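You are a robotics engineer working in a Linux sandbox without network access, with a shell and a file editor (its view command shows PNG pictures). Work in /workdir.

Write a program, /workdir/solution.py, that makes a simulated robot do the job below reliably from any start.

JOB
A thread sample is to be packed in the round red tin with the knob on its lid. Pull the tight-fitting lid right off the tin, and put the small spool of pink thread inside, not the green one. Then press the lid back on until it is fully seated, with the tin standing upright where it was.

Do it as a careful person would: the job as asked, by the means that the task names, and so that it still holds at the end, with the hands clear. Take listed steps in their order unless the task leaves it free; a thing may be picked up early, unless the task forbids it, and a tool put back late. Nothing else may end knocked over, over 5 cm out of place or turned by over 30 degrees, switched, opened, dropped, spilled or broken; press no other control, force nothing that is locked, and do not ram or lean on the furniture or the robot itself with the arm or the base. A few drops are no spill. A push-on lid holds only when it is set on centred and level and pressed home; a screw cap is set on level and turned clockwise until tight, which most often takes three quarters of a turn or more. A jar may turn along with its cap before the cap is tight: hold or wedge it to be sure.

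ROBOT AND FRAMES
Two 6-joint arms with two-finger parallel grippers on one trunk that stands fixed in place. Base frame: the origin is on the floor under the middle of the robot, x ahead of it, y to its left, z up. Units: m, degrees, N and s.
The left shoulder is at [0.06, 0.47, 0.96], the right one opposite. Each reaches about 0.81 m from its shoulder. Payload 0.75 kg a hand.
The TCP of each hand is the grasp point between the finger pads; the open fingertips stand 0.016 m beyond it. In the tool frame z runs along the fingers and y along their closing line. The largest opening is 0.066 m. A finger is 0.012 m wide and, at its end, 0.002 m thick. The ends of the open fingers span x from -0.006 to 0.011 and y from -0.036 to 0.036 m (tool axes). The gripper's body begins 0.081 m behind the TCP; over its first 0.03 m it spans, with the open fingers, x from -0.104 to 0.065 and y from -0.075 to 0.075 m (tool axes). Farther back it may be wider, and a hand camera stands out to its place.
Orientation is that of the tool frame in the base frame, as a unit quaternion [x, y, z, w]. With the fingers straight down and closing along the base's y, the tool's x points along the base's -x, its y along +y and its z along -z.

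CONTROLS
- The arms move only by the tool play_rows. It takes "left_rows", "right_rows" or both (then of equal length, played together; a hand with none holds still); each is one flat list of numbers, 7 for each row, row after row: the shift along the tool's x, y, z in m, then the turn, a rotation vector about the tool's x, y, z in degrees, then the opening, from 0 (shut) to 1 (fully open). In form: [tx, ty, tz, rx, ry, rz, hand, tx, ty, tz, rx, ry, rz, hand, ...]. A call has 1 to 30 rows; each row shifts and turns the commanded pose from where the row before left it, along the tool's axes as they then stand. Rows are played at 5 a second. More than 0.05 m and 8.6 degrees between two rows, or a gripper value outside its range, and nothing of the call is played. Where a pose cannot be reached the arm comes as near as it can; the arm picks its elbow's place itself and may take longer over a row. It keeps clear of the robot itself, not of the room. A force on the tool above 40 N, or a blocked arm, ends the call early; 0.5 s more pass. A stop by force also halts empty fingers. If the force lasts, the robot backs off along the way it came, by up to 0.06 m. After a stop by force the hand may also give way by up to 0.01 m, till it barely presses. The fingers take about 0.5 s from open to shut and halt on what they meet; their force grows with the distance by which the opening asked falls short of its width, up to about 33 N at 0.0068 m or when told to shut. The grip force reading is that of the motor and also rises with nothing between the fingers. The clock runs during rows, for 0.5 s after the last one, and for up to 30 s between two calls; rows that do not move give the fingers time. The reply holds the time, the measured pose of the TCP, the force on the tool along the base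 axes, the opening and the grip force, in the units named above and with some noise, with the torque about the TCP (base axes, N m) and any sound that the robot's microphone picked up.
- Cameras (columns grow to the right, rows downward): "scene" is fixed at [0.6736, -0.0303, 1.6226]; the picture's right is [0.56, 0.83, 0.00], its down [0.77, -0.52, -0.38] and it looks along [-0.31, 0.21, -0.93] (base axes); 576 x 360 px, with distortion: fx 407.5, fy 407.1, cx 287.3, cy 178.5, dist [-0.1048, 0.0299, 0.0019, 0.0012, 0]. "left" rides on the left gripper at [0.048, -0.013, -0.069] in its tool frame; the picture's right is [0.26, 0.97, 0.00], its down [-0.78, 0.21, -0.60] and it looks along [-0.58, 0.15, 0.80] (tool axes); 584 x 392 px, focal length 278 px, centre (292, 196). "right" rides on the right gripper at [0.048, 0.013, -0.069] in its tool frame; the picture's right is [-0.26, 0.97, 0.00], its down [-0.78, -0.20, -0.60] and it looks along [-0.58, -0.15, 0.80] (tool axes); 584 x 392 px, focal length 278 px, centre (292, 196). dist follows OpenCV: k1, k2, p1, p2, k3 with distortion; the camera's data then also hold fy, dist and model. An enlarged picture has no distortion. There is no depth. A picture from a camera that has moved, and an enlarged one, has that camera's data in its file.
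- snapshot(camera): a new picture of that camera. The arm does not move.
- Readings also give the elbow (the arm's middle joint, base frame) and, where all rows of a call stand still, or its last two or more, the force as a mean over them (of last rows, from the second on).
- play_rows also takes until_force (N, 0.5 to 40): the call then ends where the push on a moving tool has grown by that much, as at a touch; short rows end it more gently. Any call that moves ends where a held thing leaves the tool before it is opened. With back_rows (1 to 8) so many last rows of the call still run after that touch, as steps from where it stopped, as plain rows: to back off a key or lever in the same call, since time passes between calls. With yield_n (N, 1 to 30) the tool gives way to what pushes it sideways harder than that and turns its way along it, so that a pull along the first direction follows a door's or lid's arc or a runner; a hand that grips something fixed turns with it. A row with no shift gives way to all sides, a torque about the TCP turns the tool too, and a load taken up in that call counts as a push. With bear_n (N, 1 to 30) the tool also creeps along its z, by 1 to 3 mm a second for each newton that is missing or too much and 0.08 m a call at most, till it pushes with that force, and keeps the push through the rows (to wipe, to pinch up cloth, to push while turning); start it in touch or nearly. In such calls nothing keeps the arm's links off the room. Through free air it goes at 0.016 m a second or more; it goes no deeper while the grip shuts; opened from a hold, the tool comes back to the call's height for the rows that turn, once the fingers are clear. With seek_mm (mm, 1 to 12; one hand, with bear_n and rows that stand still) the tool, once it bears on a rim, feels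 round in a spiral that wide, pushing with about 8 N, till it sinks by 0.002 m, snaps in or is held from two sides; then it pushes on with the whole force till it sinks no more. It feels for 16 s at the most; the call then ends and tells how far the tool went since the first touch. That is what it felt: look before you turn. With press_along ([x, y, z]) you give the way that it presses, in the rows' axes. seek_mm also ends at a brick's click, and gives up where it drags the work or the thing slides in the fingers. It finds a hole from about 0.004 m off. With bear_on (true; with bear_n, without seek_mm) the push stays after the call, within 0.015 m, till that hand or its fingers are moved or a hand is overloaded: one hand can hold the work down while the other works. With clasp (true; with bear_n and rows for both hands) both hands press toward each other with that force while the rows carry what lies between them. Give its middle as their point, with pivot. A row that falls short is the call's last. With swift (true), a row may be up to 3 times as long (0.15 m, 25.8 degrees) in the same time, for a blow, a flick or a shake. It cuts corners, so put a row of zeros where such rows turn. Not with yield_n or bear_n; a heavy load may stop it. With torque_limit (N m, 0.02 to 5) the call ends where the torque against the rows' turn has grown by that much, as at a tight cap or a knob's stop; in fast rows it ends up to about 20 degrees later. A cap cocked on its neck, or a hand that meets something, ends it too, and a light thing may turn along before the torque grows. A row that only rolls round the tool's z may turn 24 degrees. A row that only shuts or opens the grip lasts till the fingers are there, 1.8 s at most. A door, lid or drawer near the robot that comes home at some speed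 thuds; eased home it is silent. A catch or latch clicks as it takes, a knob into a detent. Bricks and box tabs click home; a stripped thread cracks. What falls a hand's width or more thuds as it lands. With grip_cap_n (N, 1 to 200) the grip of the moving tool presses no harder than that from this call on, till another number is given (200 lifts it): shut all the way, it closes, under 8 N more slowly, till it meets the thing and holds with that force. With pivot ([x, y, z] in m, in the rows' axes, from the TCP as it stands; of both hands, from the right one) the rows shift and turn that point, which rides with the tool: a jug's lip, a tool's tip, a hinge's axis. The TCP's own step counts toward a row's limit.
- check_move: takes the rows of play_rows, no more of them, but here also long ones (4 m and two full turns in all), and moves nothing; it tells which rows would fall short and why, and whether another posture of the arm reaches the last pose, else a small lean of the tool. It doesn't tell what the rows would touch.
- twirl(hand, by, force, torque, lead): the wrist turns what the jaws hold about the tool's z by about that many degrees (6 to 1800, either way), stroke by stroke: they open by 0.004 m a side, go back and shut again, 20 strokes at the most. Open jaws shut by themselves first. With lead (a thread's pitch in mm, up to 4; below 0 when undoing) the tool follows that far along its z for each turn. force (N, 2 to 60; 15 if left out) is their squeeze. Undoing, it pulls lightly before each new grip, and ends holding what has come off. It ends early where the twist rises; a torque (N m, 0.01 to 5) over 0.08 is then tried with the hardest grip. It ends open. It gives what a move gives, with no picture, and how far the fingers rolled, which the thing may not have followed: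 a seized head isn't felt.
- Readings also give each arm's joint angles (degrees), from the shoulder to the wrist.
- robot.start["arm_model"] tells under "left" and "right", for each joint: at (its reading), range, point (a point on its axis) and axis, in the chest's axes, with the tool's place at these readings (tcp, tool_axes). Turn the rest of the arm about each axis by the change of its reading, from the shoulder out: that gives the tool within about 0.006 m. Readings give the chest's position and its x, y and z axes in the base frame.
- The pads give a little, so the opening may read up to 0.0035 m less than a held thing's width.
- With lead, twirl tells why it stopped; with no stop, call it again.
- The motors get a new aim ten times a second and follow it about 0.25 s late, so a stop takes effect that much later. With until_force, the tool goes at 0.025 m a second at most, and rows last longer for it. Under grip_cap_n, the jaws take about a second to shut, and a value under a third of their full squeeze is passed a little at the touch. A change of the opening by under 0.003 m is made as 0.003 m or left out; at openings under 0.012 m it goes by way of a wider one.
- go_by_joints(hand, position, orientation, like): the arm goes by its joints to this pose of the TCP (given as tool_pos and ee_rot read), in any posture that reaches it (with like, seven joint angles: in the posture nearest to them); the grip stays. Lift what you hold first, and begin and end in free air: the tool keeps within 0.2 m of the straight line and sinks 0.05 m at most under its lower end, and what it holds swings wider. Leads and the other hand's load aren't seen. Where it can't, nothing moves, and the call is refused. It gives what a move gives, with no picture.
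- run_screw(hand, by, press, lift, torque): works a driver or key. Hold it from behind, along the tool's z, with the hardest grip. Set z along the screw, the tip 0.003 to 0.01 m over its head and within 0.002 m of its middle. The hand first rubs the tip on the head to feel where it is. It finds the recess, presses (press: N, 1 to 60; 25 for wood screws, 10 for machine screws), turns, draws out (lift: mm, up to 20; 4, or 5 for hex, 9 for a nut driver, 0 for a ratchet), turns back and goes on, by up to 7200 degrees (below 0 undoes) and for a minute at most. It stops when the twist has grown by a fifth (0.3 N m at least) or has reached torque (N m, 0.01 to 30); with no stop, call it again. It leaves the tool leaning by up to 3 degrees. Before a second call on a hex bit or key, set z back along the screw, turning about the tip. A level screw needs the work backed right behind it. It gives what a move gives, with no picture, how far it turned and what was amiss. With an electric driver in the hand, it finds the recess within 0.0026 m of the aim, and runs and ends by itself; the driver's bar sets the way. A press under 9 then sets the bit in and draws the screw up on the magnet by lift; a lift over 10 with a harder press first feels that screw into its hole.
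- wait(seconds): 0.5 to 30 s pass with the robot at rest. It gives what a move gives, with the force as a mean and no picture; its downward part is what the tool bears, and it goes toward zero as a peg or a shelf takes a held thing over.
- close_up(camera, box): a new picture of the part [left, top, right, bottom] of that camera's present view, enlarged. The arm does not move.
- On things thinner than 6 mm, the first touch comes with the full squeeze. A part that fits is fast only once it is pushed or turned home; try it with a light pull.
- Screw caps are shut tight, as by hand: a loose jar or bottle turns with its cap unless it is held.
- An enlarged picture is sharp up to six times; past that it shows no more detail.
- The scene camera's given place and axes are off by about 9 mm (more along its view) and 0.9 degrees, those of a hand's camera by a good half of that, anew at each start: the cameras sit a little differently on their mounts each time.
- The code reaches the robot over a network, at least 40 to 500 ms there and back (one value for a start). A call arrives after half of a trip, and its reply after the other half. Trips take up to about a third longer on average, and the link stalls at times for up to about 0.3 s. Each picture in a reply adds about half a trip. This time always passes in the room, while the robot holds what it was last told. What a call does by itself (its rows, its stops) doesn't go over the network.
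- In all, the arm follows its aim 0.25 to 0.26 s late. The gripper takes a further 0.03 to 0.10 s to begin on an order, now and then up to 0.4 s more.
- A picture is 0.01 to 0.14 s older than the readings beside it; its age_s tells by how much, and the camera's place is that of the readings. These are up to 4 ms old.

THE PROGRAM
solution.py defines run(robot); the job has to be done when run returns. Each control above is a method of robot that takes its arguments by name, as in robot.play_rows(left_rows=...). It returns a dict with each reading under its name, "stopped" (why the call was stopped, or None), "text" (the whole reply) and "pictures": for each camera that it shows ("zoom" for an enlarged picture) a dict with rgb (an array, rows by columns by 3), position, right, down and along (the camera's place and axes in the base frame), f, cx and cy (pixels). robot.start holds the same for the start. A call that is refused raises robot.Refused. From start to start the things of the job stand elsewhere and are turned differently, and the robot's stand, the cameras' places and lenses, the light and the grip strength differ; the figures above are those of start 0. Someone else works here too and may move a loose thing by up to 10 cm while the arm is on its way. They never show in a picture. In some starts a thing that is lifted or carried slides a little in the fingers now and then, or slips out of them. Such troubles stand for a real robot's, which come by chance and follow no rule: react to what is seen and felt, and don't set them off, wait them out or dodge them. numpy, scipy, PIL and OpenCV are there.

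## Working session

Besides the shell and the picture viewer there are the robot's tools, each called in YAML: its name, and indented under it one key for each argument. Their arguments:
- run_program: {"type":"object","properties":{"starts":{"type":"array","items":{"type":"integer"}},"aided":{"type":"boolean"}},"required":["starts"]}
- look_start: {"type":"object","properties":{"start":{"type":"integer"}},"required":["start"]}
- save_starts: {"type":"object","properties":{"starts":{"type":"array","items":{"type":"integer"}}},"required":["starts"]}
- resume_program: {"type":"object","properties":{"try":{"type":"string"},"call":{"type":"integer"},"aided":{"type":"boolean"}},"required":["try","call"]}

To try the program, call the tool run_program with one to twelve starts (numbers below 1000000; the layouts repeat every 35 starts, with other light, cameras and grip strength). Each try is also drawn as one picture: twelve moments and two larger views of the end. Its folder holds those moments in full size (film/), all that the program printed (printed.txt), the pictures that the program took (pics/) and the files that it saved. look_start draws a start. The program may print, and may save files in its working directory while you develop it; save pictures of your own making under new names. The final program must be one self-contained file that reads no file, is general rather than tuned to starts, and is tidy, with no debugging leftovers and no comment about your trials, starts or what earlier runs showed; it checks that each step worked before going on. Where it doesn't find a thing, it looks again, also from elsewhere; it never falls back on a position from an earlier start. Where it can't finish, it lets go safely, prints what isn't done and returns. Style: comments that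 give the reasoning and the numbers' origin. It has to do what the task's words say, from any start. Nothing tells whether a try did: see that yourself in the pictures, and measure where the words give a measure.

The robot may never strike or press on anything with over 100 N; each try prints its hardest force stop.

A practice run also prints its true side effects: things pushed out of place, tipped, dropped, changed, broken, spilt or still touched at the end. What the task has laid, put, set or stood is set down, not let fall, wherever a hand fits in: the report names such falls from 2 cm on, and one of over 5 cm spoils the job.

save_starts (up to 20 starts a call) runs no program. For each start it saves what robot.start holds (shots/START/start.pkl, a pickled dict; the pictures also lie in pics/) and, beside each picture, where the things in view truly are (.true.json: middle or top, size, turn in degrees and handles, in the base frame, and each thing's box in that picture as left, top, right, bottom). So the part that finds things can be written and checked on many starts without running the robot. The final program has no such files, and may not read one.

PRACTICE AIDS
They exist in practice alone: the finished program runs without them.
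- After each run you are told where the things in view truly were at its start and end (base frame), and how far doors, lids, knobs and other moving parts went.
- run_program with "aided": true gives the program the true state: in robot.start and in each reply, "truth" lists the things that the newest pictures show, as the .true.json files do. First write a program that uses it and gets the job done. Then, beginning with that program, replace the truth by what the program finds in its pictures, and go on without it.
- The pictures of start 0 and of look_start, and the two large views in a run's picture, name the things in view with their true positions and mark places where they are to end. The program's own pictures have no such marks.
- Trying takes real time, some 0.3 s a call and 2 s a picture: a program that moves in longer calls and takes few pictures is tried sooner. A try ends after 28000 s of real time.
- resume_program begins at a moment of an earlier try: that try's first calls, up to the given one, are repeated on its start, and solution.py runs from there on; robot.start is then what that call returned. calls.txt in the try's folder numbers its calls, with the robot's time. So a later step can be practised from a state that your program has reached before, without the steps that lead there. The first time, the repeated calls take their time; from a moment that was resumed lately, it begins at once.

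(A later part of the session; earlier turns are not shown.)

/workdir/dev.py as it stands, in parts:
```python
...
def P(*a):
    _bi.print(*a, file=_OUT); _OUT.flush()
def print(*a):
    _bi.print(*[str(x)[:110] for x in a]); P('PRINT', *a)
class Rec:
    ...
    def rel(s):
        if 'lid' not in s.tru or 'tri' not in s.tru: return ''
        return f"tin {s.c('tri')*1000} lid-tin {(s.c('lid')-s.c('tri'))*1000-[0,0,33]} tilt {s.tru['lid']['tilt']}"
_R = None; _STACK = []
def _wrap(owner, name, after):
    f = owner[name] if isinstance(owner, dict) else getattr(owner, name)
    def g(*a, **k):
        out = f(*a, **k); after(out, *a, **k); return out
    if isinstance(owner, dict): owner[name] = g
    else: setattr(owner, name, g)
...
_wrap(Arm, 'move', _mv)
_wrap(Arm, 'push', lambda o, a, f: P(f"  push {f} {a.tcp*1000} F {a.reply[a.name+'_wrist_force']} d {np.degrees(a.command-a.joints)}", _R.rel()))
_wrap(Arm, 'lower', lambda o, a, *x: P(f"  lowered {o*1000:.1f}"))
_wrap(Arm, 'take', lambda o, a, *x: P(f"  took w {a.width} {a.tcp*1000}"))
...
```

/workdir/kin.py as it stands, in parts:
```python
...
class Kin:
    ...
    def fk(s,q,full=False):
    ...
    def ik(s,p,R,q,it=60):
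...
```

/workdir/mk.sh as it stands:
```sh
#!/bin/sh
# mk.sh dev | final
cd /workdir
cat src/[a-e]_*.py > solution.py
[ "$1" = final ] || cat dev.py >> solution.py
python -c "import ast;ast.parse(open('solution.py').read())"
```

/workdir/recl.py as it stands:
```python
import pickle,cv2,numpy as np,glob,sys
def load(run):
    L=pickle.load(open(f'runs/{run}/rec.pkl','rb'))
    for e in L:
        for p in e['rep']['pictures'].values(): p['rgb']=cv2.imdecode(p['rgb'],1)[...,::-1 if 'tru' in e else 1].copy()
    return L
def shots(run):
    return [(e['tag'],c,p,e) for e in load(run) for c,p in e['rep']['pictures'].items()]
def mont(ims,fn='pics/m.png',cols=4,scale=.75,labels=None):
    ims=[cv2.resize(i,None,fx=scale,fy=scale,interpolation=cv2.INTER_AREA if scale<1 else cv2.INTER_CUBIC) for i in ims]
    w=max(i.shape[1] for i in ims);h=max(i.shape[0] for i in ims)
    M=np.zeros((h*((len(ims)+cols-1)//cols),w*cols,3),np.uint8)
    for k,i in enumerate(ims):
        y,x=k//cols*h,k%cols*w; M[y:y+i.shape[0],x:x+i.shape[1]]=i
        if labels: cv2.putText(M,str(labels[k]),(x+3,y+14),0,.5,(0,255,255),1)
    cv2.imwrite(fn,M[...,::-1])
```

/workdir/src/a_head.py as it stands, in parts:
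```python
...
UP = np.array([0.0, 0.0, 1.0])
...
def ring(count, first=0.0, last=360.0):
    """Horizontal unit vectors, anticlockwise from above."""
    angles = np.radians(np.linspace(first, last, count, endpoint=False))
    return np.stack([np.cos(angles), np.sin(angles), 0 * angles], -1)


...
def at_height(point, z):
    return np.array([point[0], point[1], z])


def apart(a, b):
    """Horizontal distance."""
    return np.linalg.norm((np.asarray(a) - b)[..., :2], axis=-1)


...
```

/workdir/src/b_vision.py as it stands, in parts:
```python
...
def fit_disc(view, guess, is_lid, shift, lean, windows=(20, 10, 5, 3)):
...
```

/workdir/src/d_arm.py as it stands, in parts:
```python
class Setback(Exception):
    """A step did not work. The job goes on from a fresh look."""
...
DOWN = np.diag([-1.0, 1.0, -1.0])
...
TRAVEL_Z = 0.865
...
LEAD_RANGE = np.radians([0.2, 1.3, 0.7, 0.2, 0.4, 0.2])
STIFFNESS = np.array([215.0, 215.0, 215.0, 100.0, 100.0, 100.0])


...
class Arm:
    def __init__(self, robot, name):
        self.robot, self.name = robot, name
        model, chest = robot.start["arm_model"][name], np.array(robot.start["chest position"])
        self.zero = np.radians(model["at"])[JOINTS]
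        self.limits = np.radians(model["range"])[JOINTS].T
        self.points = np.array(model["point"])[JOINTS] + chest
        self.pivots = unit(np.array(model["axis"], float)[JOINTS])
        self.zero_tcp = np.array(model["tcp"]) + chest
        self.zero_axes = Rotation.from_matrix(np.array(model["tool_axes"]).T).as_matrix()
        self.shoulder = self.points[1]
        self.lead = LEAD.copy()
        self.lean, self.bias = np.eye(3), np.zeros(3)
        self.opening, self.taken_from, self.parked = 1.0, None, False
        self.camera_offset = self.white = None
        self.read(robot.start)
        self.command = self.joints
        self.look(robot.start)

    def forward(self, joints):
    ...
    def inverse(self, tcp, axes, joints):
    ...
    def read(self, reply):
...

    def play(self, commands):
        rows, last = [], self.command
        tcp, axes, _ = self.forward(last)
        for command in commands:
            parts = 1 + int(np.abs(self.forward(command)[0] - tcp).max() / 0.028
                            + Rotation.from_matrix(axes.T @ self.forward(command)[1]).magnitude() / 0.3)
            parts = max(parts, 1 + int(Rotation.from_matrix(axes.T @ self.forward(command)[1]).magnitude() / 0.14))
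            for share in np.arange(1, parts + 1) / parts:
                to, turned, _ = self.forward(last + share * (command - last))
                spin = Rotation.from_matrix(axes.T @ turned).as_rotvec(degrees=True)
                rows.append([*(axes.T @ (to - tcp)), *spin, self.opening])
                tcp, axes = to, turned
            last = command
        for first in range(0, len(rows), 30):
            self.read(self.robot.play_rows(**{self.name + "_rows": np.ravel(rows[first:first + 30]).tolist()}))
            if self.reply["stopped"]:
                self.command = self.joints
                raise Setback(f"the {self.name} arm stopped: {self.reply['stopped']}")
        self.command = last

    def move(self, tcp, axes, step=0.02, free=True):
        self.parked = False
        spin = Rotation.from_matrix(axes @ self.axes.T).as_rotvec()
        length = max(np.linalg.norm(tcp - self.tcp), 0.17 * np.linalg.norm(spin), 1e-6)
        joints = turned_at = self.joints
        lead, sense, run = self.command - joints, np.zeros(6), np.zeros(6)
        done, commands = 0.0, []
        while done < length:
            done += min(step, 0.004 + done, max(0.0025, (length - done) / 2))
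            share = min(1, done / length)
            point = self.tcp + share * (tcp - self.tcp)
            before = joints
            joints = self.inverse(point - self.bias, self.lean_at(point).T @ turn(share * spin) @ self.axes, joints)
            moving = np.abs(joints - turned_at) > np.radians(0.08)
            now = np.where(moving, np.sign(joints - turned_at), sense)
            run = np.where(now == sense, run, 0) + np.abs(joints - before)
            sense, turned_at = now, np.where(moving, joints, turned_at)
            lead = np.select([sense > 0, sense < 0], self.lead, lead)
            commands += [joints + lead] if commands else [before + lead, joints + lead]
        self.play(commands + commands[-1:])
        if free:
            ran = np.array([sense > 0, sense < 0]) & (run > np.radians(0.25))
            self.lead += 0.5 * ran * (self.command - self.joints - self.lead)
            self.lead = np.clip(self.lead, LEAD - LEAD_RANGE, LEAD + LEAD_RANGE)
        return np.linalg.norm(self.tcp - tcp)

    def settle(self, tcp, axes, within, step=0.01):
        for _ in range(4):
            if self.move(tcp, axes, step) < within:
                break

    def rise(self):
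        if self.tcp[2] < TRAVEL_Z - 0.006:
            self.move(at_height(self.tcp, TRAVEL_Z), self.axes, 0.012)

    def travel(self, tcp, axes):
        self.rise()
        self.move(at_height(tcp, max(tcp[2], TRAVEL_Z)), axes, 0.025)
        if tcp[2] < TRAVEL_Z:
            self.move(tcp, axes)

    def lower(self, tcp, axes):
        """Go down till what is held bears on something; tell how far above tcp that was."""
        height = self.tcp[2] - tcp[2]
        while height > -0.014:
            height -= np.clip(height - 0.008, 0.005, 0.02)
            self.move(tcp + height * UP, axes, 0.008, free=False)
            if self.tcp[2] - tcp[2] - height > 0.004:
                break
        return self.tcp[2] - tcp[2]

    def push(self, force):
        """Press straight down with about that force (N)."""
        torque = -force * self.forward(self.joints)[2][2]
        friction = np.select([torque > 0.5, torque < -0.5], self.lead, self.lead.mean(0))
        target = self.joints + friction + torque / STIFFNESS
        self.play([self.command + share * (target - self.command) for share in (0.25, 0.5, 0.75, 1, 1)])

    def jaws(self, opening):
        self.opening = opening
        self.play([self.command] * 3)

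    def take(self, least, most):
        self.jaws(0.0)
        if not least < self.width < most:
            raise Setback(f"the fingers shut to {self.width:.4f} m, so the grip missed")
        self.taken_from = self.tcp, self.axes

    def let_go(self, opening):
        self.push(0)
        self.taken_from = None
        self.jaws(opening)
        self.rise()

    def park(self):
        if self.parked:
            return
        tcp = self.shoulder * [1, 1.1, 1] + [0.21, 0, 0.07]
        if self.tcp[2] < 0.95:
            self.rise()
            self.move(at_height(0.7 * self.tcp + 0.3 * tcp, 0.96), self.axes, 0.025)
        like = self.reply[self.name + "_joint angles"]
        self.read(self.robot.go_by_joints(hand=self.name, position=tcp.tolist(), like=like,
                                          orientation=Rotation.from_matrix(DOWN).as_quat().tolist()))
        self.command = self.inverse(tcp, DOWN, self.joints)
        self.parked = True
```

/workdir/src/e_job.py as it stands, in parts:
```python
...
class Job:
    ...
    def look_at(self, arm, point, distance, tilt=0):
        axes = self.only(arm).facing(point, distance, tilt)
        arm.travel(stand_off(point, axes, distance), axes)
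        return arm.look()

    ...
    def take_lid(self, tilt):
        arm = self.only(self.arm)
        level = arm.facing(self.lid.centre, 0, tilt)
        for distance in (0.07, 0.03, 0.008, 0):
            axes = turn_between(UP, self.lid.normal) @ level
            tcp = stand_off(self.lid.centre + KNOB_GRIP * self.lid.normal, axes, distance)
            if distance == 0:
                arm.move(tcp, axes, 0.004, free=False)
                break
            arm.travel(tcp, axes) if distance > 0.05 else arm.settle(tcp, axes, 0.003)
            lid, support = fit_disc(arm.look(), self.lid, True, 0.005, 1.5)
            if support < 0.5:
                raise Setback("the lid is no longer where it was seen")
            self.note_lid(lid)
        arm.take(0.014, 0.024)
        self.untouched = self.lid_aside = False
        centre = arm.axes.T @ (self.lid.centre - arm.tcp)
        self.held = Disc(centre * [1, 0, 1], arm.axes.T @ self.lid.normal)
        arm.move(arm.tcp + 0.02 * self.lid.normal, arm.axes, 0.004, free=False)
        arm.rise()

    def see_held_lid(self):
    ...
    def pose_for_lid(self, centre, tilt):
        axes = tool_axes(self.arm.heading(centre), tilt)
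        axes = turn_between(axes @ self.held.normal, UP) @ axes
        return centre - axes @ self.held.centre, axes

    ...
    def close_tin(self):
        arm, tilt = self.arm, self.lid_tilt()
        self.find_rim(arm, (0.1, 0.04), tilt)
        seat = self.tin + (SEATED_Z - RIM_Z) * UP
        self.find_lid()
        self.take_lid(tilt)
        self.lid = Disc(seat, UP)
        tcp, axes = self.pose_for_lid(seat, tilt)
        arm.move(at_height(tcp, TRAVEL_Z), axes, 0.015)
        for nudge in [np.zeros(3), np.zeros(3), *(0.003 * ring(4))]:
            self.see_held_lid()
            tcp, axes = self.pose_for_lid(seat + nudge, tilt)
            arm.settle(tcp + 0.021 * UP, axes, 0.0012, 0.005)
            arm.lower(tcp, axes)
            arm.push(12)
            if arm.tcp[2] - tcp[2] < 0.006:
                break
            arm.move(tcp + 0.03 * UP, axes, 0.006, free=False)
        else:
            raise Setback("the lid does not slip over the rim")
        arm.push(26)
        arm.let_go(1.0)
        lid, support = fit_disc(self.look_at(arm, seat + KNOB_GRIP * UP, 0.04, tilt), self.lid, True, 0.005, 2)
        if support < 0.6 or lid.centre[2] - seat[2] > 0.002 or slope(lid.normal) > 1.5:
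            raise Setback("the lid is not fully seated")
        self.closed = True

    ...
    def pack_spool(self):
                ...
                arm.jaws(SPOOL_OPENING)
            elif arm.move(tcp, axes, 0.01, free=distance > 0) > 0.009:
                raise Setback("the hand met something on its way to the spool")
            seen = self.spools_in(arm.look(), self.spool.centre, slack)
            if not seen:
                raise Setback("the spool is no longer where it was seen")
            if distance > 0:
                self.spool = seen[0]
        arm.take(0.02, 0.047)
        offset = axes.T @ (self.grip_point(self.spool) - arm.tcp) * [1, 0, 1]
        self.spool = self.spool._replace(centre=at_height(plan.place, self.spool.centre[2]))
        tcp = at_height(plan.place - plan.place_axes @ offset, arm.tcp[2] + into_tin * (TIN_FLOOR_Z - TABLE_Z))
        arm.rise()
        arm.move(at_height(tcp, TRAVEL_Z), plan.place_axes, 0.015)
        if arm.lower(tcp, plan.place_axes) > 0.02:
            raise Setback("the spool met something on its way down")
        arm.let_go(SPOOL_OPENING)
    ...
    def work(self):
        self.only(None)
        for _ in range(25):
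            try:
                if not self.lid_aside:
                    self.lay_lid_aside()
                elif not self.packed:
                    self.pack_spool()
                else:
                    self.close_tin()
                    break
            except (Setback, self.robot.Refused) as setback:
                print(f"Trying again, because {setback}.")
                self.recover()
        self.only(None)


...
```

```bash
cd /workdir && cat > t2.py <<'E'
from recl import *
from kin import *
np.set_printoptions(precision=2,suppress=True,linewidth=170)
for run in('010_start0','010_start18'):
    L=load(run); st=L[0]['rep']
    K={h:Kin(st['arm_model'][h],np.array(st['chest position'])) for h in('left','right')}
    cmd={}; D=[];T=[]
    for e in L[1:]:
        kw=e['kw']; r=e['rep']
        if e['call']=='go_by_joints': h=kw['hand']; cmd[h]=(np.array(kw['position']),Rot.from_quat(kw['orientation']).as_matrix())
        elif e['call']=='play_rows':
            h='left' if 'left_rows' in kw else 'right'; p,R=cmd[h]
            for row in np.reshape(kw[h+'_rows'],(-1,7)): p=p+R@row[:3]; R=R@Rot.from_rotvec(np.radians(row[3:6])).as_matrix()
            cmd[h]=(p,R)
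            if r['stopped']: print(r['text'][:260].split('\n')[0], r[h+'_wrist_force'],r[h+'_tool_pos']); break
        else: continue
        q=np.radians(np.array(r[h+'_joint angles'])[K[h].idx]); qc,_=K[h].ik(*cmd[h],q); J=K[h].fk(q,True)[2]
        D.append(np.degrees(qc-q)); T.append(J.T@np.r_[r[h+'_wrist_force'],r[h+'_ft_torque']])
    D=np.array(D);T=np.array(T)
    for i in range(6):
        a=np.polyfit(D[:,i],T[:,i],1); print(run,i,a,'res',np.std(T[:,i]-np.polyval(a,D[:,i])).round(2),D[:,i].min().round(2),D[:,i].max().round(2))
    print(np.c_[D,T][-12:])
E
python t2.py; grep -n -E 'PRINT|plan|spot|== close' runs/010_start18/out.txt | head -14 | cut -c1-150; awk '/== close_tin/{n++} n==1' runs/010_start18/out.txt | tail -n +20 | head -20 | cut -c1-160
```

```text
t: 232.3 [-9.4, 4.0, -1.0] [0.5094, 0.2099, 0.8309]
010_start0 0 [-0.77  0.09] res 0.34 -0.32 0.36
010_start0 1 [-2.06 -2.39] res 2.64 -3.11 1.57
010_start0 2 [-6.39 -2.1 ] res 3.0 -1.51 0.55
010_start0 3 [-0.09  0.02] res 0.15 -0.33 0.57
010_start0 4 [-0.67  0.16] res 2.55 -0.88 0.72
010_start0 5 [-0.01  0.  ] res 0.03 -0.68 0.58
[[ -0.07  -0.28   0.21  -0.07  -0.59   0.16   0.37  -2.47  -1.6    0.23   0.11   0.03]
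 [ -0.03  -0.19   0.09   0.08  -0.33  -0.25  -0.79  -2.85  -2.75  -0.25  -0.56  -0.  ]
 [ -0.03  -0.09  -0.01  -0.12  -0.23   0.05  -0.24  -2.7   -1.92  -0.01  -0.08  -0.  ]
 [ -0.03  -2.78  -0.44   0.09  -0.07  -0.05  -0.03   4.65   2.85  -0.02  -0.05  -0.01]
 [ -0.03  -2.48  -0.84   0.12   0.27  -0.11   0.24   4.01   2.62  -0.01  -0.13  -0.03]
 [  0.13  -0.48  -0.76   0.13   0.09  -0.31  -0.49  -1.11  -0.53  -0.25   0.31  -0.01]
 [  0.02  -0.38   0.13   0.09  -0.32  -0.26  -0.22  -2.39  -2.16  -0.05  -0.49   0.06]
 [ -0.04  -0.3    0.21  -0.18  -0.47  -0.23  -0.15  -2.09  -1.5   -0.1   -0.03   0.03]
 [ -0.01  -0.4   -0.02  -0.18  -0.15  -0.01   0.42  -2.22  -0.68   0.13   0.6    0.02]
 [ -0.14   0.01   0.04   0.12  -0.42  -0.03  -0.19  -8.31  -7.42   0.04  -2.02   0.02]
 [ -0.23   0.43   0.18   0.4   -0.88  -0.02   0.66  -9.72  -7.22  -0.47  -1.06  -0.07]
 [ -0.05   1.57   0.55   0.14   0.21  -0.13  -0.63 -12.48 -11.51  -0.24  -3.29   0.01]]
t: 196.0 [17.3, 13.4, 3.8] [0.5122, -0.1122, 0.8302]
010_start18 0 [-0.82  0.03] res 0.35 -0.32 0.43
010_start18 1 [-2.19 -2.8 ] res 2.85 -3.27 1.6
010_start18 2 [-4.68 -2.72] res 2.9 -1.99 0.41
010_start18 3 [-0.2  -0.03] res 0.15 -0.36 0.37
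010_start18 4 [0.46 0.04] res 2.34 -1.06 1.08
010_start18 5 [-0.06  0.01] res 0.04 -0.38 0.81
[[  0.01  -3.27  -0.67   0.07   0.17  -0.02   0.32   4.99   2.44   0.13  -0.26  -0.03]
 [  0.01  -2.81  -1.68   0.08   1.08  -0.03  -0.24   5.16   3.08  -0.07   0.11   0.03]
 [  0.19  -0.11  -1.84   0.21   0.62  -0.11   0.01   1.4    3.55   0.09   2.9   -0.  ]
 [ -0.25  -0.48  -0.67   0.26   0.03  -0.18   0.28   1.34   3.8    0.03   3.03   0.02]
 [  0.05  -3.13  -0.46  -0.06  -0.14   0.07   0.16   4.09   2.12   0.05  -0.04   0.05]
 [  0.25  -3.03   0.04  -0.24   0.02   0.6   -0.46   0.25  -3.82  -0.1   -4.03  -0.01]
 [  0.12  -2.83  -0.72   0.06   0.66   0.3   -0.26   0.8   -4.21  -0.06  -4.78  -0.01]
 [ -0.15  -0.63   0.06   0.24  -0.5   -0.05   0.48  -1.82  -1.11   0.11   0.02   0.05]
 [  0.    -0.69  -0.38  -0.06   0.12   0.42   0.56  -3.07  -3.65   0.05  -1.85  -0.07]
 [  0.25  -0.17  -0.15  -0.14  -0.25   0.42  -0.44  -2.18   0.78  -0.13   2.13  -0.04]
 [  0.15   0.08   0.16  -0.    -0.7    0.22  -0.08 -10.25  -7.48  -0.04  -1.84   0.07]
 [  0.04   1.6    0.3    0.05   0.62   0.05   0.05 -14.54 -12.01  -0.04  -4.16   0.03]]
11:  spot rel [  85.  -240.8  -45. ] tilt 5
46:  plan right tilt 15 swing 30 place [ 517.4 -107.9  786.5] rel [  9.4   7.5 -23.5]
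75:== close_tin t=132.8 call=65
112:PRINT Trying again, because the right arm stopped: stopped in row 5 (right hand): the force on the tool passed its limit at 40 N (the readings are
126:== close_tin t=230.6 call=111
160:PRINT Trying again, because the right arm stopped: stopped in row 4 (right hand): the force on the tool passed its limit at 40 N (the readings are
176:== close_tin t=326.1 call=156
260:PRINT Trying again, because the lid does not slip over the rim.
279:== close_tin t=487.6 call=239
312:PRINT Trying again, because the right arm stopped: stopped in row 4 (right hand): the force on the tool passed its limit at 40 N (the readings are
326:== close_tin t=579.3 call=281
357:PRINT Trying again, because the right arm stopped: stopped in row 5 (right hand): the force on the tool passed its limit at 40 N (the readings are
388:PRINT Trying again, because the lid is not to be seen.
415:PRINT Trying again, because the lid is not to be seen.
  [80] fit lid [ 595.5 -353.6  765.5] n [-0.  -0.2] sup 0.87 vs true [ 1.5 -1.6  0.5]
  mv r [ 600.7 -352.4  786.4] e [1.3 0.4 0.6] r 0.3 F [12.7, 3.8, 8.7] w 0.0657 
  took w 0.0189 [ 601.1 -353.7  786.5]
  mv r [ 601.4 -354.   804. ] e [ 0.3 -0.2 -2.5] r 0.5 F [-0.2, 0.5, -9.7] w 0.0189 tin [ 505. -112.  780.] lid-tin [  90. -242.  -28.] tilt 0
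  mv r [ 600.9 -353.9  861.5] e [-0.5  0.1 -3.5] r 0.1 F [-1.9, -0.8, -9.7] w 0.0189 tin [ 505. -112.  780.] lid-tin [  89. -242.   29.] tilt 0
  mv r [ 510.8 -113.1  864.6] e [-1.3 -0.5 -0.4] r 0.3 F [-11.0, -8.7, 0.1] w 0.0189 tin [ 505. -112.  780.] lid-tin [-1. -1. 33.] tilt 0
== see_held_lid t=177.4 call=86
  [86] fit lid [ 507.4 -116.7  843.8] n [-0.3  0.2] sup 0.83 vs true [ 3.4 -3.7 -0.2]
  mv r [ 509.1 -113.6  846.8] e [-2.3 -1.2 -5.5] r 0.7 F [-12.8, -9.5, 0.6] w 0.0189 tin [ 505. -112.  780.] lid-tin [-3. -2. 15.] tilt 1
  mv r [ 512.8 -111.9  854.9] e [1.4 0.5 2.6] r 0.2 F [-0.2, 0.3, -7.3] w 0.0189 tin [ 505. -112.  780.] lid-tin [ 1.  0. 23.] tilt 0
  mv r [ 513.  -111.5  852.7] e [1.6 0.9 0.4] r 0.5 F [16.1, 11.7, -4.4] w 0.0189 tin [ 505. -112.  780.] lid-tin [ 1.  0. 21.] tilt 0
  mv r [ 509.4 -112.7  849.3] e [-2.  -0.3 -3. ] r 0.5 F [18.0, 13.7, -6.4] w 0.0189 tin [ 505. -112.  780.] lid-tin [-3. -1. 18.] tilt 1
  mv r [ 511.3 -112.4  839.2] e [-0.1  0.  -0.1] r 0.5 F [0.8, 1.8, 3.5] w 0.0189 tin [ 505. -112.  780.] lid-tin [-1. -1.  7.] tilt 0
  mv r [ 512.1 -112.5  834.8] e [ 0.7 -0.1  0.5] r 0.3 F [8.1, 7.5, 3.6] w 0.0189 tin [ 505. -112.  780.] lid-tin [ 0. -1.  3.] tilt 0
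  mv r [ 512.4 -112.5  832.7] e [ 1.  -0.1  3.4] r 0.2 F [-6.0, -5.8, 6.6] w 0.0189 tin [ 505. -112.  780.] lid-tin [0. 0. 1.] tilt 0
  mv r [ 512.4 -112.2  831.7] e [1.  0.2 7.4] r 0.4 F [9.5, 7.5, 16.4] w 0.0189 tin [ 505. -112.  780.] lid-tin [ 0.  0. -0.] tilt 0
  lowered 0.4
  push 12 [ 512.3 -112.4  831.8] F [18.1, 14.5, 21.3] d [ 0.   1.6  0.4 -0.   0.5  0.1] tin [ 505. -112.  780.] lid-tin [ 0.  0. -0.] tilt 0
PRINT Trying again, because the right arm stopped: stopped in row 5 (right hand): the force on the tool passed its limit at 40 N (the readings are from after th
== recover t=196.0 call=97
```

```bash
cd /workdir && cat > t2.py <<'E'
from recl import *
from kin import *
np.set_printoptions(precision=2,suppress=True,linewidth=170)
for run in('010_start0','010_start18','009_start12'):
    L=load(run); st=L[0]['rep']
    K={h:Kin(st['arm_model'][h],np.array(st['chest position'])) for h in('left','right')}
    cmd={}; S=[]
    for e in L[1:]:
        kw=e['kw']; r=e['rep']
        if e['call']=='go_by_joints': h=kw['hand']; cmd[h]=(np.array(kw['position']),Rot.from_quat(kw['orientation']).as_matrix())
        elif e['call']=='play_rows':
            h='left' if 'left_rows' in kw else 'right'; p,R=cmd[h]
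            for row in np.reshape(kw[h+'_rows'],(-1,7)): p=p+R@row[:3]; R=R@Rot.from_rotvec(np.radians(row[3:6])).as_matrix()
            cmd[h]=(p,R)
            if r['stopped']: break
        else: continue
        q=np.radians(np.array(r[h+'_joint angles'])[K[h].idx]); qc,_=K[h].ik(*cmd[h],q); pp,RR,J,Pj=K[h].fk(q,True)
        # hub frame torque
        if r[h+'_tool_pos'][2]<.9: S.append((h,np.degrees(qc-q),J,np.array(r[h+'_wrist_force']),np.array(r[h+'_ft_torque']),pp,RR))
    h0=max('left','right',key=lambda h:sum(s[0]==h for s in S)); S=[s for s in S if s[0]==h0]
    D=np.array([s[1] for s in S])
    for name in('wrist',):
        T=[]
        for h,d,J,F,M,pp,RR in S:
            Jw=J[:3]+np.cross(J[3:].T,-0.2*RR[:,2]).T
            T.append(Jw.T@F)
        T=np.array(T)
        for i in range(3):
            A=np.c_[D[:,i],np.ones(len(D))]; a=np.linalg.lstsq(A,T[:,i],rcond=None)[0]; print(run,name,i,a,'res',np.std(T[:,i]-A@a).round(2),len(D))
    if run=='010_start0': print(np.c_[D[:,1:3],D[:,4],T[:,1:3]][-22:])
E
python t2.py
```

```text
010_start0 wrist 0 [-0.46  0.05] res 0.35 54
010_start0 wrist 1 [-3.01 -3.78] res 1.04 54
010_start0 wrist 2 [-3.65 -1.55] res 1.65 54
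[[ 0.59  0.16  0.13 -6.29 -5.04]
 [-1.25 -0.48 -0.1   0.99  0.79]
 [-1.25 -0.48 -0.1   0.58 -0.49]
 [-2.94 -0.26 -0.36  3.99  2.27]
 [-2.74 -0.15 -0.36  3.18  0.28]
 [-0.14 -0.17 -0.16 -2.21 -2.03]
 [-2.19  0.07 -0.18  3.3  -1.54]
 [-0.1  -0.94  0.04 -2.21  1.93]
 [ 0.02 -0.24 -0.04 -2.56 -2.24]
 [-0.1  -0.01 -0.4  -2.54 -2.09]
 [-0.28  0.21 -0.59 -2.58 -1.71]
 [-0.19  0.09 -0.33 -2.29 -2.18]
 [-0.09 -0.01 -0.23 -2.61 -1.84]
 [-2.78 -0.44 -0.07  4.7   2.9 ]
 [-2.48 -0.84  0.27  4.13  2.74]
 [-0.48 -0.76  0.09 -1.42 -0.84]
 [-0.38  0.13 -0.32 -1.9  -1.67]
 [-0.3   0.21 -0.47 -2.06 -1.46]
 [-0.4  -0.02 -0.15 -2.82 -1.28]
 [ 0.01  0.04 -0.42 -6.29 -5.39]
 [ 0.43  0.18 -0.88 -8.66 -6.16]
 [ 1.57  0.55  0.21 -9.18 -8.21]]
010_start18 wrist 0 [-1.07  0.08] res 0.31 63
010_start18 wrist 1 [-2.97 -3.89] res 1.22 63
010_start18 wrist 2 [-2.82 -1.79] res 1.59 63
009_start12 wrist 0 [-1.15 -0.02] res 0.32 39
009_start12 wrist 1 [-2.65 -3.28] res 1.06 39
009_start12 wrist 2 [-1.68 -0.83] res 1.49 39
```

```bash
cd /workdir && sed -n 116,123p runs/010_start0/calls.txt | cut -c1-120; cat > solution.py <<'E'
def run(robot):
    def show(tag,r):
        T={t['name']:t for t in r['truth']}
        print(tag,r['t'],r['left_tool_pos'],r['left_wrist_force'],r.get('left_mean force'),r['stopped'],T.get('lid',{}).get('centre'),T.get('trimmings tin',{}).get('centre'),[l for l in r['text'].split('\n') if not l.startswith(('left_','right_','chest','t:','truth'))][:2])
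    show('start',robot.start)
    for n in (12,18,24):
        show(n,robot.play_rows(left_rows=[0.]*7*10,bear_n=n,press_along=[0,0,1]))
    show('w',robot.wait(seconds=1))
    show('open',robot.play_rows(left_rows=[0.,0,0,0,0,0,1]*3))
E
```

```text
116 224.8 s play_rows
117 226.4 s play_rows
118 227.8 s play_rows
119 229.4 s play_rows
120 231.0 s play_rows
121 232.3 s play_rows
122 234.4 s wait
123 237.0 s play_rows
```

resume_program:
  try: "010_start0"
  call: 118
  aided: true

```text
start 0: the program ran to its end; ended at 239 s after 5 calls; force stops 0; side effects: trim tin/cap is still touched; picture: runs/011_start0/film.png
truly, at the start (base frame, m): trimmings tin middle [0.505, 0.211, 0.78], turned -90.0 degrees; thread spool middle [0.538, -0.076, 0.771], turned 6.0 degrees; lid middle [0.505, 0.211, 0.813], turned -90.0 degrees; thread spool middle [0.505, -0.139, 0.771], turned -90.0 degrees
truly, at the end (base frame, m): trimmings tin middle [0.505, 0.21, 0.78], turned -90.0 degrees; lid middle [0.505, 0.21, 0.813], turned -89.0 degrees; birch stick middle [0.726, 0.332, 0.757], turned -152.0 degrees; frosted cone pick middle [0.745, 0.362, 0.773], turned -90.0 degrees; frosted pine cone middle [0.773, 0.316, 0.77], turned -90.0 degrees; birch stick middle [0.763, 0.352, 0.756], turned -152.0 degrees; frosted pine cone middle [0.737, 0.407, 0.765], turned -90.0 degrees; card list page middle [0.798, 0.136, 0.758], its own corners [[0.676, 0.226, 0.754], [0.684, 0.046, 0.762], [0.919, 0.057, 0.763], [0.911, 0.236, 0.754]], 100% lying open; cards divider middle [0.799, 0.137, 0.757], its own corners [[0.677, 0.224, 0.753], [0.687, 0.044, 0.762], [0.921, 0.057, 0.762], [0.911, 0.237, 0.753]], 100% lying open; card list page middle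 [0.8, 0.135, 0.758], its own corners [[0.677, 0.223, 0.753], [0.688, 0.044, 0.762], [0.923, 0.059, 0.762], [0.911, 0.238, 0.753]], 100% lying open; wool pompom middle [0.812, 0.298, 0.764], turned -89.0 degrees; pine sprig middle [0.812, 0.334, 0.768], turned -89.0 degrees; pine sprig middle [0.837, 0.279, 0.768], turned -90.0 degrees; planner front cover middle [0.828, 0.13, 0.755], turned to 184.8 degrees (shut -2.0, open 190.0); lined notes page middle [0.829, 0.118, 0.758], its own corners [[0.709, 0.211, 0.753], [0.713, 0.031, 0.763], [0.948, 0.037, 0.763], [0.944, 0.217, 0.753]], 100% lying open; wool pompom middle [0.814, 0.363, 0.763], turned -90.0 degrees
truly, parts that move: planner front cover turns from -2 (shut) to 190 (open) degrees: 184.8 at the start, 184.8 to 184.8 on the way, 184.8 at the end; planner back cover turns from 0 (shut) to 190 (open) degrees: 184.8 at the start, 184.8 to 184.8 on the way, 184.8 at the end
start 227.8 [0.5097, 0.2102, 0.8309] [11.6, -6.7, 13.6] None None [0.505, 0.211, 0.813] [0.505, 0.211, 0.78] ["left joints allow a turn about the tool's z of: [170.0, -170.0]", 'heard: snap']
12 230.4 [0.5098, 0.2101, 0.8308] [9.4, -6.0, 15.1] [9.17, -5.46, 15.34] None [0.505, 0.211, 0.813] [0.505, 0.211, 0.78] ["left joints allow a turn about the tool's z of: [170.0, -170.0]"]
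18 233.0 [0.51, 0.21, 0.8308] [3.2, -2.0, 19.5] [6.78, -4.03, 20.28] None [0.505, 0.211, 0.813] [0.505, 0.211, 0.78] ["left joints allow a turn about the tool's z of: [170.0, -170.0]"]
24 235.6 [0.51, 0.2097, 0.8308] [-0.9, 0.5, 26.9] [1.39, -1.01, 25.83] None [0.505, 0.211, 0.813] [0.505, 0.211, 0.78] ["left joints allow a turn about the tool's z of: [170.0, -170.0]"]
w 237.2 [0.5102, 0.2096, 0.8309] [-2.5, 0.7, 25.7] [-1.28, 0.15, 25.88] None [0.505, 0.211, 0.813] [0.505, 0.211, 0.78] []
open 238.8 [0.5204, 0.2226, 0.8312] [6.8, 5.5, 23.2] [4.6, 4.86, 23.13] None [0.505, 0.21, 0.813] [0.505, 0.21, 0.78] ["left joints allow a turn about the tool's z of: [170.0, -170.0]"]
```

```bash
cd /workdir && cat > t2.py <<'E'
from recl import *
for run in('010_start0','010_start18','009_start12','009_start28'):
    L=pickle.load(open(f'runs/{run}/rec.pkl','rb')); n=0
    for i,e in enumerate(L):
        r=e['rep']; h=[l for l in r.get('text','').split('\n') if 'heard' in l]
        if h and n<9:
            n+=1; T={t['name']:t['centre'] for t in r.get('truth',[])}; hand='left' if 'left_rows' in e['kw'] else 'right'
            print(run,i,e['tag'],h,r.get('heard'),T.get('lid'),r[hand+'_wrist_force'])
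print(list(r.keys()), list(L[5]['rep'].keys()))
E
python t2.py
```

```text
010_start0 21 take_lid ['heard: pop'] pop [0.506, 0.211, 0.83] [1.9, -0.2, -9.3]
010_start0 118 close_tin ['heard: snap'] snap [0.505, 0.211, 0.813] [11.9, -6.5, 13.9]
010_start0 123 recover ['heard: pop'] pop [0.507, 0.21, 0.855] [1.3, -0.1, -9.3]
010_start0 163 close_tin ['heard: snap'] snap [0.507, 0.21, 0.813] [1.4, -2.2, 10.9]
010_start0 168 recover ['heard: pop'] pop [0.509, 0.209, 0.853] [-1.1, 0.2, -8.3]
010_start0 257 close_tin ['heard: snap'] snap [0.506, 0.211, 0.813] [14.3, -8.7, 16.7]
010_start0 260 recover ['heard: pop'] pop [0.507, 0.208, 0.852] [8.1, -4.5, -7.3]
010_start0 307 close_tin ['heard: snap'] snap [0.507, 0.211, 0.813] [8.9, -6.9, 18.8]
010_start0 311 recover ['heard: pop'] pop [0.508, 0.21, 0.853] [-0.6, 0.6, -10.4]
010_start18 20 take_lid ['heard: pop'] pop [0.504, -0.113, 0.826] [3.8, 2.9, -8.9]
010_start18 94 close_tin ['heard: snap'] snap [0.505, -0.112, 0.813] [9.5, 7.5, 16.4]
010_start18 98 recover ['heard: pop'] pop [0.507, -0.112, 0.859] [-3.7, -2.9, -9.1]
010_start18 136 close_tin ['heard: snap'] snap [0.506, -0.112, 0.813] [-8.2, -5.1, 8.2]
010_start18 141 recover ['heard: pop'] pop [0.509, -0.11, 0.855] [-4.0, -3.3, -9.9]
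010_start18 263 close_tin ['heard: snap'] snap [0.502, -0.095, 0.813] [17.6, 13.0, 12.5]
010_start18 267 recover ['heard: pop'] pop [0.503, -0.094, 0.815] [-19.2, -16.1, -1.2]
010_start18 305 close_tin ['heard: snap'] snap [0.504, -0.094, 0.813] [19.4, 17.5, 13.3]
010_start18 308 recover ['heard: pop'] pop [0.507, -0.092, 0.858] [-5.5, -2.1, -9.2]
009_start12 12 held0 ['heard: pop'] pop [0.449, 0.034, 0.837] [2.3, -1.2, -9.5]
009_start12 76 align ['heard: snap'] snap [0.449, 0.034, 0.813] [-7.2, 7.8, 7.6]
009_start12 79 pressed ['heard: pop'] pop [0.449, 0.034, 0.816] [-16.5, 17.1, 0.2]
009_start28 12 held0 ['heard: pop'] pop [0.452, 0.153, 0.839] [-1.0, 1.8, -10.3]
['stopped', 'text', 'taken', 'truth', 'pictures'] ['stopped', 'text', 'taken', 'truth', 'pictures']
```

```bash
cd /workdir && python - <<'E'
s=open('src/d_arm.py').read()
a=s.index("    def play(self, commands):"); b=s.index("    def move(self")
s=s[:a]+'''    def play(self, commands, **options):
        rows, waiting, last = [], list(commands), self.command
        tcp, axes, _ = self.forward(last)
        while waiting:
            to, turned, _ = self.forward(waiting[0])
            spin = Rotation.from_matrix(axes.T @ turned).as_rotvec(degrees=True)
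            if np.linalg.norm(to - tcp) > 0.045 or np.linalg.norm(spin) > 8:
                waiting.insert(0, (last + waiting[0]) / 2)
                continue
            rows.append([*(axes.T @ (to - tcp)), *spin, self.opening])
            tcp, axes, last = to, turned, waiting.pop(0)
        for first in range(0, len(rows), 30):
            reply = self.robot.play_rows(**{self.name + "_rows": np.ravel(rows[first:first + 30]).tolist()}, **options)
            self.read(reply)
            self.sounds += " " + str(reply.get("heard", ""))
            if reply["stopped"]:
                self.command, self.adrift = self.joints, True
                raise Setback(f"the {self.name} arm {reply['stopped']}")
        self.command = last

    def anchor(self, tcp, axes):
        self.read(self.robot.go_by_joints(
            hand=self.name, position=tcp.tolist(), orientation=Rotation.from_matrix(axes).as_quat().tolist(),
            like=self.reply[self.name + "_joint angles"]))
        self.command, self.adrift = self.inverse(tcp, axes, self.joints), False

'''+s[b:]
a=s.index("    def settle(self"); b=s.index("    def travel(self")
s=s[:a]+'''    def rise(self):
        if self.tcp[2] < TRAVEL_Z - 0.006:
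            self.move(at_height(self.tcp, TRAVEL_Z), self.axes, 0.012)
        if self.adrift:
            self.anchor(*self.forward(self.command)[:2])

'''+s[b:]
a=s.index("    def lower(self"); b=s.index("    def jaws(self")
s=s[:a]+'''    def lower(self, tcp, axes):
        """Go down till what is held bears on something; tell how far above tcp that was."""
        aim = height = self.tcp[2] - tcp[2]
        while aim > -0.014:
            aim -= 0.005 if height - aim > 0.004 else np.clip(aim - 0.008, 0.005, 0.02)
            self.move(tcp + aim * UP, axes, 0.008, free=False)
            before, height = height, self.tcp[2] - tcp[2]
            if height - aim > 0.004 and before - height < 0.002:
                break
        return height

    def unloaded(self):
        return self.joints + np.clip(self.command - self.joints, self.lead[1], self.lead[0])

    def press(self, force):
        """Bear straight down with that force (N)."""
        self.play([self.command] * 10, bear_n=force, press_along=(-UP @ self.axes).tolist())
        self.command, self.adrift = self.unloaded(), True

'''+s[b:]
s=s.replace("        self.push(0)\n","        self.play([self.unloaded()])\n")
a=s.index("        like = self.reply"); b=s.index("        self.parked = True")
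s=s[:a]+"        self.anchor(tcp, DOWN)\n"+s[b:]
s=s.replace("        self.camera_offset = self.white = None\n","        self.camera_offset = self.white = None\n        self.adrift, self.sounds = True, \"\"\n")
s=s.replace("        if free:\n","        if free and not self.adrift:\n")
s=s.replace("STIFFNESS = np.array([215.0, 215.0, 215.0, 100.0, 100.0, 100.0])\n","")
open('src/d_arm.py','w').write(s)
s=open('src/e_job.py').read()
s=s.replace("arm.settle(tcp, axes, 0.003)","arm.move(tcp, axes, 0.01)")
a=s.index("        for nudge in"); b=s.index("        lid, support = fit_disc(self.look_at(arm, seat")
s=s[:a]+'''        arm.sounds = ""
        for nudge in [np.zeros(3), np.zeros(3), *(0.003 * ring(4))]:
            self.see_held_lid()
            tcp, axes = self.pose_for_lid(seat + nudge, tilt)
            for _ in range(3):
                arm.move(tcp + 0.021 * UP, axes, 0.005)
                if apart(arm.tcp, tcp) < 0.0016:
                    break
                arm.move(tcp + 0.035 * UP, axes, 0.005)
            arm.lower(tcp, axes)
            arm.press(14)
            if arm.tcp[2] - tcp[2] < 0.006:
                break
            arm.press(3)
            arm.rise()
        else:
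            raise Setback("the lid does not slip over the rim")
        for force in (22, 30):
            if "snap" not in arm.sounds:
                arm.press(force)
        arm.press(5)
        arm.let_go(1.0)
        if arm.sounds.rfind("pop") > arm.sounds.rfind("snap"):
            raise Setback("the lid came loose again")
'''+s[b:]
s=s.replace("arm.take(0.02, 0.047)","arm.take(0.018, 0.047)")
open('src/e_job.py','w').write(s)
s=open('dev.py').read()
s=s.replace("_wrap(Arm, 'push', lambda o, a, f: P(f\"  push {f}","_wrap(Arm, 'press', lambda o, a, f: P(f\"  press {f} {a.sounds.split()}")
s=s.replace("_wrap(Arm, 'lower',","_wrap(Arm, 'anchor', lambda o, a, *x: P(f\"  anchor {a.name[0]} {a.tcp*1000}\"))\n_wrap(Arm, 'let_go', lambda o, a, *x: P(f\"  let go {a.sounds.split()}\", _R.rel(), _R.tru.get('sp',{}).get('tilt')))\n_wrap(Arm, 'lower',")
open('dev.py','w').write(s)
E
sed -i 's/for _ in range(25):/for _ in range(14):/' src/e_job.py; ./mk.sh
```

```text
(no output)
```

run_program:
  starts: [0,18,28,9]
  aided: true

```text
start 0: the program ran to its end; ended at 243 s after 128 calls; force stops 0; side effects: none; picture: runs/012_start0/film.png
truly, at the start (base frame, m): trimmings tin middle [0.505, 0.211, 0.78], turned -90.0 degrees; thread spool middle [0.538, -0.076, 0.771], turned 6.0 degrees; lid middle [0.505, 0.211, 0.813], turned -90.0 degrees; thread spool middle [0.505, -0.139, 0.771], turned -90.0 degrees
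truly, at the end (base frame, m): trimmings tin middle [0.506, 0.211, 0.78], turned -90.0 degrees; mug middle [0.465, -0.7, 0.797], turned -110.0 degrees; lid middle [0.506, 0.211, 0.813], turned -92.0 degrees
truly, parts that move: planner front cover turns from -2 (shut) to 190 (open) degrees: 184.8 at the start, 184.8 to 184.8 on the way, 184.8 at the end; planner back cover turns from 0 (shut) to 190 (open) degrees: 184.8 at the start, 184.8 to 184.8 on the way, 184.8 at the end
done

start 18: the program ran to its end; ended at 219 s after 108 calls; force stops 0; side effects: none; picture: runs/012_start18/film.png
truly, at the start (base frame, m): trimmings tin middle [0.505, -0.112, 0.78], turned -90.0 degrees; thread spool middle [0.473, -0.237, 0.771], turned -156.0 degrees; lid middle [0.505, -0.112, 0.813], turned -90.0 degrees; thread spool middle [0.505, -0.462, 0.771], turned -90.0 degrees
truly, at the end (base frame, m): trimmings tin middle [0.503, -0.112, 0.78], turned -90.0 degrees; thread spool middle [0.52, -0.099, 0.775], turned -177.0 degrees; thread spool middle [0.505, -0.462, 0.771], turned -90.0 degrees; mug middle [0.465, -0.75, 0.797], turned -110.0 degrees
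truly, parts that move: planner back cover turns from 0 (shut) to 190 (open) degrees: 184.8 at the start, 184.8 to 184.8 on the way, 184.8 at the end; planner front cover turns from -2 (shut) to 190 (open) degrees: 184.8 at the start, 184.8 to 184.8 on the way, 184.8 at the end; top right pedestal drawer slides from 0 (shut) to 393 (open) mm: 0 at the start, 0 to 0 on the way, 0 at the end; second right pedestal drawer slides from 0 (shut) to 393 (open) mm: 0 at the start, 0 to 0 on the way, 0 at the end
done

start 28: the program ran to its end; ended at 184 s after 101 calls; force stops 0; side effects: none; picture: runs/012_start28/film.png
truly, at the start (base frame, m): trimmings tin middle [0.45, 0.15, 0.78], turned -90.0 degrees; thread spool middle [0.534, 0.036, 0.771], turned 157.0 degrees; lid middle [0.45, 0.15, 0.813], turned -90.0 degrees; thread spool middle [0.45, -0.2, 0.771], turned -90.0 degrees; birch stick middle [0.626, 0.382, 0.757], turned -152.0 degrees; floral sheet middle [0.698, -0.166, 0.751], its own corners [[0.554, -0.158, 0.75], [0.651, -0.31, 0.75], [0.849, -0.183, 0.75], [0.752, -0.031, 0.755]], 100% lying open; planner back cover middle [0.733, -0.018, 0.755], turned to 184.8 degrees (shut 0.0, open 190.0)
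truly, at the end (base frame, m): trimmings tin middle [0.45, 0.152, 0.78], turned -90.0 degrees; mug middle [0.365, -0.65, 0.797], turned -110.0 degrees; teaspoon middle [0.45, -0.715, 0.757], turned -2.0 degrees; thread spool middle [0.45, -0.2, 0.771], turned -90.0 degrees
truly, parts that move: planner back cover turns from 0 (shut) to 190 (open) degrees: 184.8 at the start, 184.8 to 184.8 on the way, 184.8 at the end; planner front cover turns from -2 (shut) to 190 (open) degrees: 184.8 at the start, 184.8 to 184.8 on the way, 184.8 at the end
done

start 9: the program ran to its end; ended at 182 s after 97 calls; force stops 0; side effects: none; picture: runs/012_start9/film.png
truly, at the start (base frame, m): trimmings tin middle [0.405, -0.1, 0.78], turned -90.0 degrees; thread spool middle [0.429, -0.285, 0.771], turned -134.0 degrees; lid middle [0.405, -0.1, 0.813], turned -90.0 degrees; thread spool middle [0.405, -0.45, 0.771], turned -90.0 degrees; mug middle [0.365, -0.7, 0.797], turned -110.0 degrees; unpunched recipe page middle [0.689, -0.495, 0.75], its own corners [[0.786, -0.611, 0.75], [0.82, -0.434, 0.75], [0.59, -0.389, 0.75], [0.555, -0.566, 0.75]], 100% lying open; floral sheet middle [0.698, -0.216, 0.751], its own corners [[0.554, -0.208, 0.75], [0.651, -0.36, 0.75], [0.849, -0.233, 0.75], [0.752, -0.081, 0.755]], 100% lying open; striped divider middle [0.729, -0.242, 0.752], its own corners [[0.618, -0.15, 0.754], [0.605, -0.329, 0.751], [0.84, -0.346, 0.751], [0.852, -0.166, 0.752]], 100% lying open; card list page middle [0.698, 0.136, 0.758], its own corners [[0.576, 0.226, 0.754], [0.584, 0.046, 0.762], [0.819, 0.057, 0.763], [0.811, 0.236, 0.754]], 100% lying open; disc planner middle [0.731, 0.031, 0.766], turned -89.0 degrees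; budget divider middle [0.736, -0.245, 0.751], its own corners [[0.624, -0.153, 0.753], [0.612, -0.332, 0.751], [0.846, -0.348, 0.75], [0.858, -0.168, 0.751]], 100% lying open; cards divider middle [0.699, 0.137, 0.757], its own corners [[0.577, 0.224, 0.753], [0.587, 0.044, 0.762], [0.821, 0.057, 0.762], [0.811, 0.237, 0.753]], 100% lying open; card list page middle [0.7, 0.135, 0.758], its own corners [[0.577, 0.223, 0.753], [0.588, 0.044, 0.762], [0.823, 0.059, 0.762], [0.811, 0.238, 0.753]], 100% lying open
truly, at the end (base frame, m): trimmings tin middle [0.404, -0.104, 0.78], turned -90.0 degrees; thread spool middle [0.422, -0.093, 0.775], turned -114.0 degrees; thread spool middle [0.405, -0.45, 0.771], turned -90.0 degrees; mug middle [0.365, -0.7, 0.797], turned -110.0 degrees; teaspoon middle [0.45, -0.765, 0.757], turned -2.0 degrees
truly, parts that move: planner back cover turns from 0 (shut) to 190 (open) degrees: 184.8 at the start, 184.8 to 184.8 on the way, 184.8 at the end; planner front cover turns from -2 (shut) to 190 (open) degrees: 184.8 at the start, 184.8 to 184.8 on the way, 184.8 at the end; punch lever turns from 0 (shut) to 24 (open) degrees: -0 at the start, -0 to -0 on the way, -0 at the end; punch dies slides from 0 (shut) to 7 (open) mm: -0 at the start, -0 to -0 on the way, -0 at the end
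done
```

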